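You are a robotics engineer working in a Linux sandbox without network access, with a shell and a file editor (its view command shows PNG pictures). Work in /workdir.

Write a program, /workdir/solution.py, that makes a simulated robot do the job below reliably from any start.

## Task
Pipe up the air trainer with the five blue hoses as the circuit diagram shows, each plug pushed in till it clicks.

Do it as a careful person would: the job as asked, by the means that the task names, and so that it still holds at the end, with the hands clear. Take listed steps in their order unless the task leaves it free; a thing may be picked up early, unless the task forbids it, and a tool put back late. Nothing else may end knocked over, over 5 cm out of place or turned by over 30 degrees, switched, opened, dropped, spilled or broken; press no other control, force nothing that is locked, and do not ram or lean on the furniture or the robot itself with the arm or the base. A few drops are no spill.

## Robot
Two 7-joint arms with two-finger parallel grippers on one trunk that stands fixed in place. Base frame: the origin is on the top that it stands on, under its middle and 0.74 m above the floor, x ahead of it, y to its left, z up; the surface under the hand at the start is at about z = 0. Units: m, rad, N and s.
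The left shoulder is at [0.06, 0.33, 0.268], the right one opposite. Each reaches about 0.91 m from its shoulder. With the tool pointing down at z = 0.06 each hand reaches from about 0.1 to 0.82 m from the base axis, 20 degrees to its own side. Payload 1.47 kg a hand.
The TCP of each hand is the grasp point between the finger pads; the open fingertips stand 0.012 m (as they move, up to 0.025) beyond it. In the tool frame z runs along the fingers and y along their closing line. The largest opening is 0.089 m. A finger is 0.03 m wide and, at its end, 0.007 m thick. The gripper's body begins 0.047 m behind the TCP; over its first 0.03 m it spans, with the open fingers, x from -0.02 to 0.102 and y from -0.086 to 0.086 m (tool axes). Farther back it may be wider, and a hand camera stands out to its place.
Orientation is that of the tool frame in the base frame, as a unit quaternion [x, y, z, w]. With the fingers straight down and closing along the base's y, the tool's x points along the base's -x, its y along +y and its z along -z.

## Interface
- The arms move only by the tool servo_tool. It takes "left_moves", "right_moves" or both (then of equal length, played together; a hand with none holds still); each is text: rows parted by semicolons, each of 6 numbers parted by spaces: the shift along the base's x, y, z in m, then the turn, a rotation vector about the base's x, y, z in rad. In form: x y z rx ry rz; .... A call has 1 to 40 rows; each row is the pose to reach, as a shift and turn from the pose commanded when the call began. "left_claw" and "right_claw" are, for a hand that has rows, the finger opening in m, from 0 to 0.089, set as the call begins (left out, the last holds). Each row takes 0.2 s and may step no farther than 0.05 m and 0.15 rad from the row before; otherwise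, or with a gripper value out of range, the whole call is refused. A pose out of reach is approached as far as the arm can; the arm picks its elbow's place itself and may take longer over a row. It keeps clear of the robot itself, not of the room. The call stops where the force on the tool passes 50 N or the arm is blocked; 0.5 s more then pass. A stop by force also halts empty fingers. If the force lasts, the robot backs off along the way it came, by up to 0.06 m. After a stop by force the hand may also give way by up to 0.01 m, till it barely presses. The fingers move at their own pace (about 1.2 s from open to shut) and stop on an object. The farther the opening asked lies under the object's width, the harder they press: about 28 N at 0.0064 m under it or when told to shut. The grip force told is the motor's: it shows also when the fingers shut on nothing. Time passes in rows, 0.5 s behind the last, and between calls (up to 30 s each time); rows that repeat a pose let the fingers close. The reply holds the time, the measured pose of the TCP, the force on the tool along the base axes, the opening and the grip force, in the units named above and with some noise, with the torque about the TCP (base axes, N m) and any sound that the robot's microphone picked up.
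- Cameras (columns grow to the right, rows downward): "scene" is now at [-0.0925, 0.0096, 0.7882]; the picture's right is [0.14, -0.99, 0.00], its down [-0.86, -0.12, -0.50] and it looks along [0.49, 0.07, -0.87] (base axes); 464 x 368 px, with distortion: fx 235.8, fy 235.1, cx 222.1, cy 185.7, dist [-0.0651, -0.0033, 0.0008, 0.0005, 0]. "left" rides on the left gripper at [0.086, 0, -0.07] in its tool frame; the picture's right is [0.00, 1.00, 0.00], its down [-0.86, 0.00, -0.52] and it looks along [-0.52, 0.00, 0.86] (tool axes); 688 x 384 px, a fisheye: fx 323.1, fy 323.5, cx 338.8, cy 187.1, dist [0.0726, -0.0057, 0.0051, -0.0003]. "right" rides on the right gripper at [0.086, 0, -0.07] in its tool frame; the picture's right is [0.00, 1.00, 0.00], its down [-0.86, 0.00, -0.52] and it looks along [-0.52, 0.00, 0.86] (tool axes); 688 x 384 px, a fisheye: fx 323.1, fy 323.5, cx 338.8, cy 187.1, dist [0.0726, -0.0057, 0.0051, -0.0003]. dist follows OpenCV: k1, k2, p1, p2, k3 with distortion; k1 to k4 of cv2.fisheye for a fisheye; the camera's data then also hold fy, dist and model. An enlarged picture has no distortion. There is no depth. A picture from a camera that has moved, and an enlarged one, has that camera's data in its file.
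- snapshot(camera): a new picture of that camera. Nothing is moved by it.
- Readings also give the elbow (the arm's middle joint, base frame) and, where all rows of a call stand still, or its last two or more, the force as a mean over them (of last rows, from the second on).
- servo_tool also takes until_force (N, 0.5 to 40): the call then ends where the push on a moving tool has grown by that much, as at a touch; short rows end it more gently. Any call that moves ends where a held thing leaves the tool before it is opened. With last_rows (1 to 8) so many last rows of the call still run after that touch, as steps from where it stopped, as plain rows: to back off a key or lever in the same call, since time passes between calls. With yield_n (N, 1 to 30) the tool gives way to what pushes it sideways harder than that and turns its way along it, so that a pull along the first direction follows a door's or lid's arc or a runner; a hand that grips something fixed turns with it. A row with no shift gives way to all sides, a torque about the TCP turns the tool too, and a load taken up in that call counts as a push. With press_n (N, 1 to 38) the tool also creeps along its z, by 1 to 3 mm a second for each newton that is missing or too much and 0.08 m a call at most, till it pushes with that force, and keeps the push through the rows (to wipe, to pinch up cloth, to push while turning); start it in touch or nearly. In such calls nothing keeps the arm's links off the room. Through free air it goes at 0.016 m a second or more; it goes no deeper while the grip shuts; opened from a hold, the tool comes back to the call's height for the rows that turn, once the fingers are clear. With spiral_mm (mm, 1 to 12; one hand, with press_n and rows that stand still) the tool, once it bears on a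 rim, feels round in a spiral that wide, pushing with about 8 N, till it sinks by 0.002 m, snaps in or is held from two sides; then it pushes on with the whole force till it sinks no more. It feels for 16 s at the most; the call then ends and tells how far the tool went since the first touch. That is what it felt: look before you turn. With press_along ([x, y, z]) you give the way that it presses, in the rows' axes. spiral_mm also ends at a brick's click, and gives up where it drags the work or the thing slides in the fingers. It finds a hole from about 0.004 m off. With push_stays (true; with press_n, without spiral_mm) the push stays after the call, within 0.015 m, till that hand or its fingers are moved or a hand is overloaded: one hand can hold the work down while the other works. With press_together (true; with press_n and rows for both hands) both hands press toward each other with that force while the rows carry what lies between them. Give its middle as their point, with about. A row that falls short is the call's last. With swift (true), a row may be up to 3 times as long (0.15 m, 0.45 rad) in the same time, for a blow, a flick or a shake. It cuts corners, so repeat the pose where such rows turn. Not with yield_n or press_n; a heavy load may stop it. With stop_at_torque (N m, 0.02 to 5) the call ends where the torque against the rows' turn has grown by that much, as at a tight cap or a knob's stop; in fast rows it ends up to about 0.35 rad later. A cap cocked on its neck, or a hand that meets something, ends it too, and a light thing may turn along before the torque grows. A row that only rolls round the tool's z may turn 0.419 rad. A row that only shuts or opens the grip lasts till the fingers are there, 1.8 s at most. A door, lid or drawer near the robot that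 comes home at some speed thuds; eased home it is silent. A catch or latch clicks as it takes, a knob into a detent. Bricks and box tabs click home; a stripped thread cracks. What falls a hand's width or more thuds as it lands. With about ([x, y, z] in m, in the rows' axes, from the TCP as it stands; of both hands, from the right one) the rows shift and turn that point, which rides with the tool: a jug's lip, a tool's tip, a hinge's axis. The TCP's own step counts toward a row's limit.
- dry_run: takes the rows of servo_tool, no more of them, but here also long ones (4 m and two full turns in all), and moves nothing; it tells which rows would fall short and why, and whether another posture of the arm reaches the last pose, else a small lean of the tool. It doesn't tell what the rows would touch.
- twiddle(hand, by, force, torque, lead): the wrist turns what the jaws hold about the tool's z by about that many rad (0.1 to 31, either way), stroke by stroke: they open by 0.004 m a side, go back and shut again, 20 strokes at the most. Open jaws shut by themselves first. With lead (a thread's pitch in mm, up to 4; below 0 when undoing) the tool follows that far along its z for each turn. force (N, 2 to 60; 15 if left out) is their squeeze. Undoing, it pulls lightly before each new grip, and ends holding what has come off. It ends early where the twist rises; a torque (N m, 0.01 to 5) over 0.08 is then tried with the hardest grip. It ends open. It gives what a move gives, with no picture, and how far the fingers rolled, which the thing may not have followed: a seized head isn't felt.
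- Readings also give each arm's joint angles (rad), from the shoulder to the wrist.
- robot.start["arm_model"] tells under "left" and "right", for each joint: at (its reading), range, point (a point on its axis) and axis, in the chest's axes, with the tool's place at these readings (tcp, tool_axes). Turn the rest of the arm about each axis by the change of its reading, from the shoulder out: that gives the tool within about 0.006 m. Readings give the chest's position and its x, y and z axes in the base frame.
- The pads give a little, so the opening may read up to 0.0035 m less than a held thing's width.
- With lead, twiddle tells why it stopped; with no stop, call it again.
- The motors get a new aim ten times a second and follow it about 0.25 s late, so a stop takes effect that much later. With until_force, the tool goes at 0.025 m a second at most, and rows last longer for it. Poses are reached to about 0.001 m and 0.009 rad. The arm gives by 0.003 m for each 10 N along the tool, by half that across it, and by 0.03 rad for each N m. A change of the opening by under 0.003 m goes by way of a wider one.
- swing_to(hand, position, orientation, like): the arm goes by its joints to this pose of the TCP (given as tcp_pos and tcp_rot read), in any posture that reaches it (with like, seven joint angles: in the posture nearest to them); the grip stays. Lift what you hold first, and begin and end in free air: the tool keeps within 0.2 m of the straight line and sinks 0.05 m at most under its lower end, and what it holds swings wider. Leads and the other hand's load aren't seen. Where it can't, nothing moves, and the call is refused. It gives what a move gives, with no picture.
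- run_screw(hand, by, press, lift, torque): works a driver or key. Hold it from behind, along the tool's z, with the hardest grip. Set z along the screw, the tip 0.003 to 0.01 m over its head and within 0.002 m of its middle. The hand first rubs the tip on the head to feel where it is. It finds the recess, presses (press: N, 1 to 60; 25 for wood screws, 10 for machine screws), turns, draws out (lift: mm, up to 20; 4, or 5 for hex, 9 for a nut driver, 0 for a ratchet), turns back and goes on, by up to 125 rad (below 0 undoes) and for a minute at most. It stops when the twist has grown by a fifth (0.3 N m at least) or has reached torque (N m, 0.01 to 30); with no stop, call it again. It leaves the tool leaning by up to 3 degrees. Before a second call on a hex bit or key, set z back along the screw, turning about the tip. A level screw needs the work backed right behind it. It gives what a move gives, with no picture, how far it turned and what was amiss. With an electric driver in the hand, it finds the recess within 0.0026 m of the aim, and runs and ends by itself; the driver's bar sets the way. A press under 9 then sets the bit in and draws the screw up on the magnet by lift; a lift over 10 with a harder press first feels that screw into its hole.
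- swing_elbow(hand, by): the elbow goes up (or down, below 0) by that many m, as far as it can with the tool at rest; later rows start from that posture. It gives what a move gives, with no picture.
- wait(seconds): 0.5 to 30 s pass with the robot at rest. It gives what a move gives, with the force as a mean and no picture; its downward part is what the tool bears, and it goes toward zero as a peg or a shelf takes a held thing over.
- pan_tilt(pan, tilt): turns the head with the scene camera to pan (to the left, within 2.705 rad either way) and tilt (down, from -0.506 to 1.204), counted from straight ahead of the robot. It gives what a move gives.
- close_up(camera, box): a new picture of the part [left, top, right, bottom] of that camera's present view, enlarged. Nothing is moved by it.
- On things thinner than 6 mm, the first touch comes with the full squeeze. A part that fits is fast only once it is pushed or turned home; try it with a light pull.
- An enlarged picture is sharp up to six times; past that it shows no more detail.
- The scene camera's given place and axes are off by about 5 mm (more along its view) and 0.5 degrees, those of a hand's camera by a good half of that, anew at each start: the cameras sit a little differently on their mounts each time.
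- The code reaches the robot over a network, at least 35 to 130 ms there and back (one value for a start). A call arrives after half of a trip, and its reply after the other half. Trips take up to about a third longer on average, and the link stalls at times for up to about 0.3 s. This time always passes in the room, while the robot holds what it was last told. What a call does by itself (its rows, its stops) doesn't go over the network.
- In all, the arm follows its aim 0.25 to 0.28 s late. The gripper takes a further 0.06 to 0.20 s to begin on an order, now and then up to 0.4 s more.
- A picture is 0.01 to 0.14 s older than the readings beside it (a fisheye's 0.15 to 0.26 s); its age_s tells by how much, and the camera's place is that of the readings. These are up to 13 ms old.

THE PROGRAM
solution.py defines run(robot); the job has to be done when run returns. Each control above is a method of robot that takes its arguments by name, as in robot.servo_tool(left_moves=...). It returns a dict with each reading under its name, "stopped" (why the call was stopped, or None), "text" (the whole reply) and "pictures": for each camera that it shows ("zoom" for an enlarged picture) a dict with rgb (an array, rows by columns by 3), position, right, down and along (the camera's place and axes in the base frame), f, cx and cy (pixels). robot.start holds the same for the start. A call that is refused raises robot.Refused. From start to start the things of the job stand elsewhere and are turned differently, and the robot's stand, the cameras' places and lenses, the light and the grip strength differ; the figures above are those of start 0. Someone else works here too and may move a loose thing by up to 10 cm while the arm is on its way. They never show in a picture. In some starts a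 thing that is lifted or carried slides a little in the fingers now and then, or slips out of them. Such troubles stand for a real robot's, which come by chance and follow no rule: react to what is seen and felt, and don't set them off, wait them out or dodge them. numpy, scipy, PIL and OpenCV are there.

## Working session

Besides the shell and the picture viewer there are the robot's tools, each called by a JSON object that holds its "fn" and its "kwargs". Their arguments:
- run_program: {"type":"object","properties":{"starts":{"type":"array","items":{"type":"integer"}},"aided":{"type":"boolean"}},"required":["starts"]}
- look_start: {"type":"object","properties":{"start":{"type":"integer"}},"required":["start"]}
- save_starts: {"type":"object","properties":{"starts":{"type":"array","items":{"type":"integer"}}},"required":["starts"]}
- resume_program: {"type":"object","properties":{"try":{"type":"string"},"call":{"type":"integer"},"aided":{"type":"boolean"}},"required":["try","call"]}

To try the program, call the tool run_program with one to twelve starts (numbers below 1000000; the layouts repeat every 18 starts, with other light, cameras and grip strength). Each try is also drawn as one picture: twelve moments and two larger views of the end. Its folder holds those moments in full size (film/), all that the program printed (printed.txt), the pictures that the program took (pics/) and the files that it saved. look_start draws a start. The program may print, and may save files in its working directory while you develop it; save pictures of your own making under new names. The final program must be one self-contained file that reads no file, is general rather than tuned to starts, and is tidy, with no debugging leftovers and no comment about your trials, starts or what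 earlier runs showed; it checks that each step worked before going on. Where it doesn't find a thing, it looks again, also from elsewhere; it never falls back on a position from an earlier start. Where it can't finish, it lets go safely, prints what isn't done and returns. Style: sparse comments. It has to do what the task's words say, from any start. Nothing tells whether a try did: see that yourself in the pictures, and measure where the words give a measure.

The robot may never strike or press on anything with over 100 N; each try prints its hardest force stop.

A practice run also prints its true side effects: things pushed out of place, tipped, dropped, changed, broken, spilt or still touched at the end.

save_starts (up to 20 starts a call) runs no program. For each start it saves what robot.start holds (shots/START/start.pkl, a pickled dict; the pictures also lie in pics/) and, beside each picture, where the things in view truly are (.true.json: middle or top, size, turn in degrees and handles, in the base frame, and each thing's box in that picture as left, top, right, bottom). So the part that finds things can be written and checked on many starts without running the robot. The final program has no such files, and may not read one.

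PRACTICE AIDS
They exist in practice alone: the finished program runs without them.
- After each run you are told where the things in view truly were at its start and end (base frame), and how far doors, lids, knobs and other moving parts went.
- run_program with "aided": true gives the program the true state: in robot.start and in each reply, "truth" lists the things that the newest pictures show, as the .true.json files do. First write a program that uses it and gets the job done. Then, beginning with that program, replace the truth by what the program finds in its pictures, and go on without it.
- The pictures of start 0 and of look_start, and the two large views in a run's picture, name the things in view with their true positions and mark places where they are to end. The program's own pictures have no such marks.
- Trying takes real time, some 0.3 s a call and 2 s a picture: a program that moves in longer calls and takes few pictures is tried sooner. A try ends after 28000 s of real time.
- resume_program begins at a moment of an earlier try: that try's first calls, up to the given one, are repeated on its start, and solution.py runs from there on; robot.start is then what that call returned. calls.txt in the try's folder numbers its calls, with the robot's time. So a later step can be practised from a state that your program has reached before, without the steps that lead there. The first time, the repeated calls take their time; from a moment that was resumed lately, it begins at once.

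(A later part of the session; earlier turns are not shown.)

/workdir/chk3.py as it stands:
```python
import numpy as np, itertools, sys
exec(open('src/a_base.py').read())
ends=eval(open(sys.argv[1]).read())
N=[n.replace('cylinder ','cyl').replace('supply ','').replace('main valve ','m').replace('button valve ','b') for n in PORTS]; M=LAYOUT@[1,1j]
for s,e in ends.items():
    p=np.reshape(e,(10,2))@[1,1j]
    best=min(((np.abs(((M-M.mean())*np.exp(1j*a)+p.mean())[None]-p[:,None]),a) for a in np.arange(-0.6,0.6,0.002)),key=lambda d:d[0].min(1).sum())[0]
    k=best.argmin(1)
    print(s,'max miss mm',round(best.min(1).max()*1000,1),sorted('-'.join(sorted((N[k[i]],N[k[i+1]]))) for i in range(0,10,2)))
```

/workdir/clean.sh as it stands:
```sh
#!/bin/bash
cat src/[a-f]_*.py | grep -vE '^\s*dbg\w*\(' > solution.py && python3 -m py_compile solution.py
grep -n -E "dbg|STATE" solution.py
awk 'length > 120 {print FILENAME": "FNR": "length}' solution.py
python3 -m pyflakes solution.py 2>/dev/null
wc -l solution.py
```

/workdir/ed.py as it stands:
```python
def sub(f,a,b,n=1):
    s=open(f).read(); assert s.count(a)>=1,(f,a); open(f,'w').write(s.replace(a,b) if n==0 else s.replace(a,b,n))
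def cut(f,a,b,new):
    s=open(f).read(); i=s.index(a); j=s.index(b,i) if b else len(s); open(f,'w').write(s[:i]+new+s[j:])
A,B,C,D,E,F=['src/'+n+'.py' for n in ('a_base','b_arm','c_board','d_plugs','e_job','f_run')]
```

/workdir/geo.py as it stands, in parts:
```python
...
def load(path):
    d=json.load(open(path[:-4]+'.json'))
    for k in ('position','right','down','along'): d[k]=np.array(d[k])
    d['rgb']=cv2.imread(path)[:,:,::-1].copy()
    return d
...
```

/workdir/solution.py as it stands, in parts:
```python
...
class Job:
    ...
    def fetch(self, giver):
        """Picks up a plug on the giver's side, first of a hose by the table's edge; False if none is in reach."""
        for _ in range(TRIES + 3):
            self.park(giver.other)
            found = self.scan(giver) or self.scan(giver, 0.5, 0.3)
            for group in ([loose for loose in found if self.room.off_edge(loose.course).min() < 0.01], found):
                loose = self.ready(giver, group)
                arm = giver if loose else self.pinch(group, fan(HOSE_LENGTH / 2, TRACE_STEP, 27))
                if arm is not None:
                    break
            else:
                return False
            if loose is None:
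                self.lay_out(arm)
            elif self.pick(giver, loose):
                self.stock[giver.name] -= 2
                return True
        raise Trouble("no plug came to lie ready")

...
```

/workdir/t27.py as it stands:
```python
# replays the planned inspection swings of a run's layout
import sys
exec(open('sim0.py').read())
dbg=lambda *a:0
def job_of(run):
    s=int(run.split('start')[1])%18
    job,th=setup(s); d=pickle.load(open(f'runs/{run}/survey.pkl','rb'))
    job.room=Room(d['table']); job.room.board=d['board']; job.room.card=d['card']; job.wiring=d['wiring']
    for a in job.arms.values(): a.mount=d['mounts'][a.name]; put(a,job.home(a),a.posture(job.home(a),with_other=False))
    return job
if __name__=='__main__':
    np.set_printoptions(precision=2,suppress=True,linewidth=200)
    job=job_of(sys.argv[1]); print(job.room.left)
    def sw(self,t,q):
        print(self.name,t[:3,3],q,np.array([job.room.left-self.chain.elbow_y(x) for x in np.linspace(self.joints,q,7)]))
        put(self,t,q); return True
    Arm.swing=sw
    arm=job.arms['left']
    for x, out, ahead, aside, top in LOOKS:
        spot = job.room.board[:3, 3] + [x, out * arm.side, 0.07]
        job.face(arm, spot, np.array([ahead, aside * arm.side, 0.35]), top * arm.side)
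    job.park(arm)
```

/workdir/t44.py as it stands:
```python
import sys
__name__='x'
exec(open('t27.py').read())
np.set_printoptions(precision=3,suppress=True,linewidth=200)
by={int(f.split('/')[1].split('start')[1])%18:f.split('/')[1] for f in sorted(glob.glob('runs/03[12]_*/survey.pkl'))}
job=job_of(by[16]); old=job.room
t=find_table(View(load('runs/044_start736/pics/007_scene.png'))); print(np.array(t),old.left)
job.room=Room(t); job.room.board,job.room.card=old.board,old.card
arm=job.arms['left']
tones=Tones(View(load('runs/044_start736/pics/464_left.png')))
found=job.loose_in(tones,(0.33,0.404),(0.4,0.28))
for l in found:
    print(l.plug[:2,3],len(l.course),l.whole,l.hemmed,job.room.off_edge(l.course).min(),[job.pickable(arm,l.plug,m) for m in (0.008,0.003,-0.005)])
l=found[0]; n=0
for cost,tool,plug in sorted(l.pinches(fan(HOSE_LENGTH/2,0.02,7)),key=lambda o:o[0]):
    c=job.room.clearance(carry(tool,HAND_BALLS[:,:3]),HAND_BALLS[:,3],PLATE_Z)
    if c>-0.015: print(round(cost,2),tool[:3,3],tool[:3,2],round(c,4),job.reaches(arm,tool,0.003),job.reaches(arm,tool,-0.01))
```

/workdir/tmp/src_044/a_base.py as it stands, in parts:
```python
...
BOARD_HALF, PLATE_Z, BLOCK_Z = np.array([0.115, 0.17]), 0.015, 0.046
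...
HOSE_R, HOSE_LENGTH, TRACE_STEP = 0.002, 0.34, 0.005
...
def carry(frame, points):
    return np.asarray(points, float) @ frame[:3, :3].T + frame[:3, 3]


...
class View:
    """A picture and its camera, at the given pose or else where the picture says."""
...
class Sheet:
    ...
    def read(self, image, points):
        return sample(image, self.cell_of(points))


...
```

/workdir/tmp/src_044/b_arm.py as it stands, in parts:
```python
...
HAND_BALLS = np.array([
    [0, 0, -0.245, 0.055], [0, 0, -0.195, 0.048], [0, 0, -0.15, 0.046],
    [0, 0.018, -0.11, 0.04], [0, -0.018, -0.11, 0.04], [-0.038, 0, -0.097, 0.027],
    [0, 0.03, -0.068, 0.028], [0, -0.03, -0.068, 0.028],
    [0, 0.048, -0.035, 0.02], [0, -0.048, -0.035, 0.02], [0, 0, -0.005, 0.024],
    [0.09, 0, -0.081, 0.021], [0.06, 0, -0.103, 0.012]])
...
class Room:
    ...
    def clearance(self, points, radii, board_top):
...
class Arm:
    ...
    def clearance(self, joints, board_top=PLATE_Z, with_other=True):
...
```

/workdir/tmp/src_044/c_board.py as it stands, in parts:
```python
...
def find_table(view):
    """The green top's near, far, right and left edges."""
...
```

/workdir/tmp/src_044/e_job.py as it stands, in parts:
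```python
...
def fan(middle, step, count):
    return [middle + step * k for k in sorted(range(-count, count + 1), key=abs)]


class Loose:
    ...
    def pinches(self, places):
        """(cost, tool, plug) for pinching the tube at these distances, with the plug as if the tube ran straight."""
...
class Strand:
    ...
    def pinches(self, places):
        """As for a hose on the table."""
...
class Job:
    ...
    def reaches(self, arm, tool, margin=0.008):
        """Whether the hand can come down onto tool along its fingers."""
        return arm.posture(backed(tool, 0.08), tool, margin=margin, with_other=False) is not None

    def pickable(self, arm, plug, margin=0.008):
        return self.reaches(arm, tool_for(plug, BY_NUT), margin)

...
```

View /workdir/tmp/a.png

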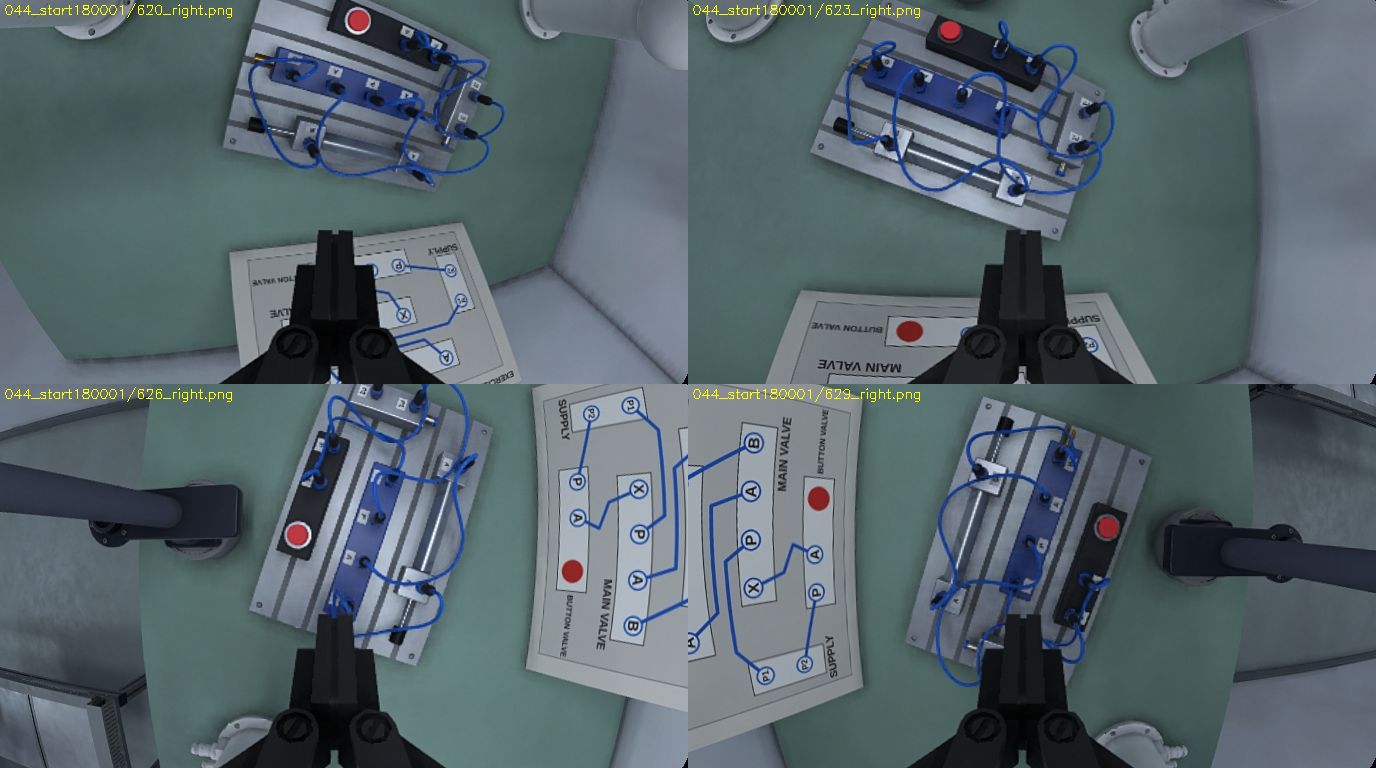

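```bash
cd /workdir && cat > t45.py <<'EOF'
src=open('t44.py').read()
exec(src[:src.index('for l in found')])
for r in sorted(glob.glob('runs/04[2-4]_*'),key=lambda r:int(r.split('start')[1])%18):
    s=int(r.split('start')[1])%18
    if s not in (16,4,14,9,0,10): continue
    f=sorted(glob.glob(r+'/pics/0[3-9]?_left.png'))[0]
    print(s,r[5:],round(find_table(View(load(r+'/pics/007_scene.png')))[3],3),round(find_table(View(load(f)))[3],3))
print([round(find_table(View(load(f'runs/044_start736/pics/{n}.png')))[3],3) for n in ('464_left','522_left','472_right')])
for left in (0.628,0.632,0.636,0.64):
    job.room.left=left
    print(left,[job.pickable(arm,l.plug) for l in found],next(((round(c,1),t[:3,3]) for c,t,p in sorted(found[0].pinches(fan(HOSE_LENGTH/2,TRACE_STEP,27)),key=lambda o:o[0]) if job.room.clearance(carry(t,HAND_BALLS[:,:3]),HAND_BALLS[:,3],PLATE_Z)>0.003 and job.reaches(arm,t,0.003)),None))
EOF
timeout 60 python3 t45.py; stat -c '%y %n' runs/044_*/film.png | sort | cut -c12-19,36- | xargs
```

```text
[-0.07   0.722 -0.556  0.624] 0.628
0 043_start720 0.668 0.684
00:00:00 runs/044_start180001/film.png 00:00:00 runs/044_start360007/film.png 00:00:00 runs/044_start720009/film.png 00:00:00 runs/044_start731/film.png 00:00:00 runs/044_start732/film.png 00:00:00 runs/044_start733/film.png 00:00:00 runs/044_start734/film.png 00:00:00 runs/044_start735/film.png 00:00:00 runs/044_start736/film.png 00:00:00 runs/044_start737/film.png 00:00:00 runs/044_start742/film.png 00:00:00 runs/044_start744/film.png
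Traceback (most recent call last):
  File "/workdir/t45.py", line 7, in <module>
    print(s,r[5:],round(find_table(View(load(r+'/pics/007_scene.png')))[3],3),round(find_table(View(load(f)))[3],3))
                                        ~~~~^^^^^^^^^^^^^^^^^^^^^^^^^
  File "<string>", line 30, in load
FileNotFoundError: [Errno 2] No such file or directory: 'runs/042_start88888/pics/007_scene.json'
```

```bash
cd /workdir && sed -i "s#load(r+'/pics/007_scene.png')#load(sorted(glob.glob(r+'/pics/0[01]?_scene.png'))[2])#" t45.py && timeout 60 python3 t45.py
```

```text
[-0.07   0.722 -0.556  0.624] 0.628
0 043_start720 0.668 0.684
4 042_start88888 0.472 0.48
4 042_start7006 0.476 0.48
4 044_start742 0.484 0.484
4 043_start7006 0.476 0.48
4 043_start724 0.48 0.48
9 043_start729 0.64 0.628
9 044_start720009 0.636 0.632
10 043_start730 0.608 0.632
14 042_start518 0.484 0.484
14 044_start734 0.492 0.484
16 042_start520 0.632 0.628
16 042_start500002 0.632 0.636
16 044_start736 0.624 0.628
[np.float64(0.628), np.float64(0.628), np.float64(-0.052)]
0.628 [False, False] (np.float64(3.4), array([0.48 , 0.602, 0.029]))
0.632 [False, False] (np.float64(3.3), array([0.481, 0.607, 0.029]))
0.636 [False, False] (np.float64(3.3), array([0.481, 0.607, 0.029]))
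0.64 [False, True] (np.float64(1.9), array([0.479, 0.599, 0.028]))
```

```bash
cd /workdir && python3 - <<'EOF'
exec(open('ed.py').read())
sub(E,'''                if arm is not None:
                    break
            else:
                return False
''','''                if arm is not None:
                    break
            else:
                # The wall was measured from afar; it is no nearer than a hose that lies along it.
                outmost = max((loose.course[:, 1].max() for loose in found), default=0)
                self.room.left = np.clip(outmost, self.room.left, self.room.left + 0.008)
                return False
''')
EOF
./clean.sh; diff tmp/solution_044.py solution.py; cp solution.py tmp/solution_045.py
cat > tmp/e44.txt <<'EOF'
{731:[0.275,-0.11,0.189,-0.127,0.206,-0.08,0.326,0.031,0.223,-0.033,0.274,0.108,0.159,0.012,0.24,0.014,0.227,0.125,0.174,0.054],
732:[0.381,-0.117,0.296,-0.14,0.42,0.028,0.31,-0.092,0.363,0.101,0.323,-0.044,0.256,-0.005,0.336,0.004,0.268,0.038,0.314,0.114],
733:[0.311,-0.026,0.392,0.009,0.413,0.157,0.318,0.024,0.332,0.123,0.254,0.104,0.297,0.229,0.26,0.148,0.346,0.222,0.325,0.074],
734:[0.386,-0.204,0.314,-0.255,0.311,-0.205,0.374,-0.055,0.307,-0.155,0.295,-0.006,0.246,-0.009,0.227,-0.096,0.231,-0.141,0.303,-0.105],
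735:[0.354,-0.065,0.288,-0.123,0.279,-0.074,0.326,0.082,0.261,0.025,0.192,-0.019,0.193,0.113,0.184,0.025,0.242,0.123,0.27,-0.025],
737:[0.275,-0.108,0.203,-0.159,0.199,-0.109,0.263,0.042,0.184,0.091,0.195,-0.059,0.115,0.0,0.134,0.087,0.119,-0.045,0.191,-0.009],
742:[0.351,-0.001,0.291,-0.152,0.366,-0.15,0.296,-0.203,0.221,0.042,0.205,-0.045,0.281,-0.053,0.209,-0.09,0.271,0.046,0.286,-0.103],
744:[0.364,-0.119,0.291,-0.168,0.357,0.031,0.289,-0.117,0.279,0.082,0.286,-0.068,0.284,-0.018,0.21,-0.051,0.229,0.08,0.208,-0.006],
180001:[0.271,-0.08,0.185,-0.099,0.201,-0.051,0.319,0.062,0.266,0.138,0.217,-0.004,0.234,0.043,0.153,0.039,0.167,0.082,0.218,0.154],
360007:[0.187,-0.106,0.269,-0.074,0.196,-0.056,0.294,0.074,0.23,0.141,0.204,-0.007,0.18,0.149,0.141,0.07,0.213,0.042,0.134,0.025],
720009:[0.326,0.114,0.226,-0.015,0.217,-0.064,0.299,-0.034,0.262,0.181,0.235,0.034,0.244,0.083,0.165,0.067,0.173,0.112,0.213,0.19]}
EOF
python3 chk3.py tmp/e44.txt
```

```text
1797 solution.py
1611a1612,1614
>                 # The wall was measured from afar; it is no nearer than a hose that lies along it.
>                 outmost = max((loose.course[:, 1].max() for loose in found), default=0)
>                 self.room.left = np.clip(outmost, self.room.left, self.room.left + 0.008)
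731 max miss mm 0.7 ['P1-mP', 'P2-bP', 'bA-mX', 'cylA-mA', 'cylB-mB']
732 max miss mm 0.8 ['P1-mP', 'P2-bP', 'bA-mX', 'cylA-mA', 'cylB-mB']
733 max miss mm 0.7 ['P1-mP', 'P2-bP', 'bA-mX', 'cylA-mA', 'cylB-mB']
734 max miss mm 0.8 ['P1-mP', 'P2-bP', 'bA-mX', 'cylA-mA', 'cylB-mB']
735 max miss mm 0.8 ['P1-mP', 'P2-bP', 'bA-mX', 'cylA-mA', 'cylB-mB']
737 max miss mm 0.8 ['P1-mP', 'P2-bP', 'bA-mX', 'cylA-mA', 'cylB-mB']
742 max miss mm 0.8 ['P1-mP', 'P2-bP', 'bA-mX', 'cylA-mA', 'cylB-mB']
744 max miss mm 0.7 ['P1-mP', 'P2-bP', 'bA-mX', 'cylA-mA', 'cylB-mB']
180001 max miss mm 0.6 ['P1-mP', 'P2-bP', 'bA-mX', 'cylA-mA', 'cylB-mB']
360007 max miss mm 0.5 ['P1-mP', 'P2-bP', 'bA-mX', 'cylA-mA', 'cylB-mB']
720009 max miss mm 0.6 ['P1-mP', 'P2-bP', 'bA-mX', 'cylA-mA', 'cylB-mB']
```

{"fn": "run_program", "kwargs": {"starts": [736,754,747]}}

```text
start 736: the program ran to its end; ended at 1302 s after 602 calls; force stops 0; side effects: none; picture: runs/045_start736/film.png
truly, at the start (base frame, m): air hose middle [0.415, 0.602, 0.003]; hose plug middle [0.317, 0.566, 0.006], turned 101.0 degrees; hose plug middle [0.31, 0.601, 0.006], turned -79.0 degrees; air hose middle [0.467, 0.458, 0.003]; hose plug middle [0.365, 0.478, 0.006], turned 69.0 degrees; hose plug middle [0.378, 0.512, 0.006], turned -111.0 degrees; air hose middle [0.347, -0.381, 0.003]; hose plug middle [0.264, -0.444, 0.006], turned 117.0 degrees; hose plug middle [0.247, -0.412, 0.006], turned -63.0 degrees; air hose middle [0.359, -0.537, 0.003]; hose plug middle [0.255, -0.53, 0.006], turned 76.0 degrees; hose plug middle [0.263, -0.495, 0.006], turned -104.0 degrees; air hose middle [0.485, -0.332, 0.003]; hose plug middle [0.497, -0.228, 0.006], turned -16.0 degrees; hose plug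 middle [0.532, -0.238, 0.006], turned 164.0 degrees; air trainer middle [0.29, 0.04, 0.029], turned -86.0 degrees
truly, at the end (base frame, m): air hose middle [0.314, -0.088, 0.078]; hose plug middle [0.369, -0.025, 0.066], turned -58.0 degrees; hose plug middle [0.297, -0.075, 0.066], turned 153.0 degrees; air hose middle [0.352, 0.021, 0.085]; hose plug middle [0.294, -0.025, 0.066], turned -63.0 degrees; hose plug middle [0.359, 0.125, 0.066], turned 154.0 degrees; air hose middle [0.266, 0.125, 0.127]; hose plug middle [0.28, 0.174, 0.066], turned 87.0 degrees; hose plug middle [0.291, 0.025, 0.066], turned 93.0 degrees; air hose middle [0.246, 0.138, 0.077]; hose plug middle [0.211, 0.085, 0.066], turned -99.0 degrees; hose plug middle [0.23, 0.171, 0.066], turned 34.0 degrees; air hose middle [0.239, 0.09, 0.086]; hose plug middle [0.287, 0.075, 0.066], turned 80.0 degrees; hose plug middle [0.214, 0.04, 0.066], turned 156.0 degrees
truly, parts that move: red air button slides from 0 (shut) to 3 (open) mm: -0 at the start, -0 to -0 on the way, -0 at the end
Trying again: no loose hose lies within reach.
All five hoses have clicked in at both ends.

start 754: the program ran to its end; ended at 1181 s after 559 calls; force stops 0; side effects: none; picture: runs/045_start754/film.png
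truly, at the start (base frame, m): air hose middle [0.415, 0.602, 0.003]; hose plug middle [0.317, 0.566, 0.006], turned 101.0 degrees; hose plug middle [0.31, 0.601, 0.006], turned -79.0 degrees; air hose middle [0.467, 0.458, 0.003]; hose plug middle [0.365, 0.478, 0.006], turned 69.0 degrees; hose plug middle [0.378, 0.512, 0.006], turned -111.0 degrees; air hose middle [0.347, -0.381, 0.003]; hose plug middle [0.264, -0.444, 0.006], turned 117.0 degrees; hose plug middle [0.247, -0.412, 0.006], turned -63.0 degrees; air hose middle [0.359, -0.537, 0.003]; hose plug middle [0.255, -0.53, 0.006], turned 76.0 degrees; hose plug middle [0.263, -0.495, 0.006], turned -104.0 degrees; air hose middle [0.485, -0.332, 0.003]; hose plug middle [0.497, -0.228, 0.006], turned -16.0 degrees; hose plug middle [0.532, -0.238, 0.006], turned 164.0 degrees; circuit diagram middle [0.61, 0.047, 0.133], turned -92.0 degrees
truly, at the end (base frame, m): air hose middle [0.31, -0.087, 0.079]; hose plug middle [0.298, -0.075, 0.066], turned -38.0 degrees; hose plug middle [0.369, -0.025, 0.066], turned 122.0 degrees; air hose middle [0.32, 0.062, 0.072]; hose plug middle [0.359, 0.125, 0.066], turned -150.0 degrees; hose plug middle [0.294, -0.025, 0.066], turned -62.0 degrees; air hose middle [0.276, 0.075, 0.098]; hose plug middle [0.291, 0.025, 0.066], turned -54.0 degrees; hose plug middle [0.28, 0.174, 0.066], turned -142.0 degrees; air hose middle [0.22, 0.086, 0.081]; hose plug middle [0.23, 0.171, 0.066], turned 33.0 degrees; hose plug middle [0.211, 0.085, 0.066], turned 158.0 degrees; air hose middle [0.231, 0.088, 0.104]; hose plug middle [0.287, 0.075, 0.066], turned 81.0 degrees; hose plug middle [0.214, 0.039, 0.066], turned 159.0 degrees
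truly, parts that move: red air button slides from 0 (shut) to 3 (open) mm: -0 at the start, -0 to -0 on the way, -0 at the end
All five hoses have clicked in at both ends.

start 747: the program ran to its end; ended at 1255 s after 605 calls; force stops 0; side effects: none; picture: runs/045_start747/film.png
truly, at the start (base frame, m): air hose middle [0.385, 0.603, 0.003]; hose plug middle [0.288, 0.565, 0.006], turned 102.0 degrees; hose plug middle [0.281, 0.6, 0.006], turned -78.0 degrees; air hose middle [0.325, 0.514, 0.003]; hose plug middle [0.221, 0.51, 0.006], turned 82.0 degrees; hose plug middle [0.226, 0.546, 0.006], turned -98.0 degrees; air hose middle [0.243, -0.445, 0.008]; hose plug middle [0.139, -0.432, 0.006], turned 70.0 degrees; hose plug middle [0.151, -0.398, 0.006], turned 71.0 degrees; air hose middle [0.326, -0.414, 0.003]; hose plug middle [0.234, -0.462, 0.006], turned 107.0 degrees; hose plug middle [0.223, -0.428, 0.006], turned -77.0 degrees; air hose middle [0.54, -0.346, 0.003]; hose plug middle [0.512, -0.246, 0.006], turned 6.0 degrees; hose plug middle [0.548, -0.242, 0.006], turned -174.0 degrees; circuit diagram middle [0.55, 0.012, 0.133], turned -93.0 degrees
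truly, at the end (base frame, m): air hose middle [0.219, -0.079, 0.081]; hose plug middle [0.217, -0.065, 0.066], turned -39.0 degrees; hose plug middle [0.299, -0.034, 0.066], turned 119.0 degrees; air hose middle [0.295, 0.015, 0.084]; hose plug middle [0.226, -0.015, 0.066], turned -68.0 degrees; hose plug middle [0.326, 0.114, 0.066], turned 137.0 degrees; air hose middle [0.182, 0.125, 0.111]; hose plug middle [0.244, 0.083, 0.066], turned -110.0 degrees; hose plug middle [0.165, 0.067, 0.066], turned 20.0 degrees; air hose middle [0.233, 0.085, 0.101]; hose plug middle [0.235, 0.034, 0.066], turned -43.0 degrees; hose plug middle [0.262, 0.181, 0.066], turned -147.0 degrees; air hose middle [0.18, 0.11, 0.083]; hose plug middle [0.173, 0.111, 0.066], turned -42.0 degrees; hose plug middle [0.213, 0.19, 0.066], turned -147.0 degrees
truly, parts that move: red air button slides from 0 (shut) to 3 (open) mm: -0 at the start, -0 to -0 on the way, -0 at the end
All five hoses have clicked in at both ends.
```

```bash
cd /workdir && cat > tmp/e45.txt <<'EOF'
{736:[0.369,-0.025,0.297,-0.075,0.294,-0.025,0.359,0.125,0.28,0.174,0.291,0.025,0.211,0.085,0.23,0.171,0.287,0.075,0.214,0.04],
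754:[0.298,-0.075,0.369,-0.025,0.359,0.125,0.294,-0.025,0.291,0.025,0.28,0.174,0.23,0.171,0.211,0.085,0.287,0.075,0.214,0.039],
747:[0.217,-0.065,0.299,-0.034,0.226,-0.015,0.326,0.114,0.244,0.083,0.165,0.067,0.235,0.034,0.262,0.181,0.173,0.111,0.213,0.19]}
EOF
python3 chk3.py tmp/e45.txt; cmp solution.py runs/045_start747/solution.py && echo same
```

```text
736 max miss mm 0.6 ['P1-mP', 'P2-bP', 'bA-mX', 'cylA-mA', 'cylB-mB']
754 max miss mm 0.6 ['P1-mP', 'P2-bP', 'bA-mX', 'cylA-mA', 'cylB-mB']
747 max miss mm 0.5 ['P1-mP', 'P2-bP', 'bA-mX', 'cylA-mA', 'cylB-mB']
same
```

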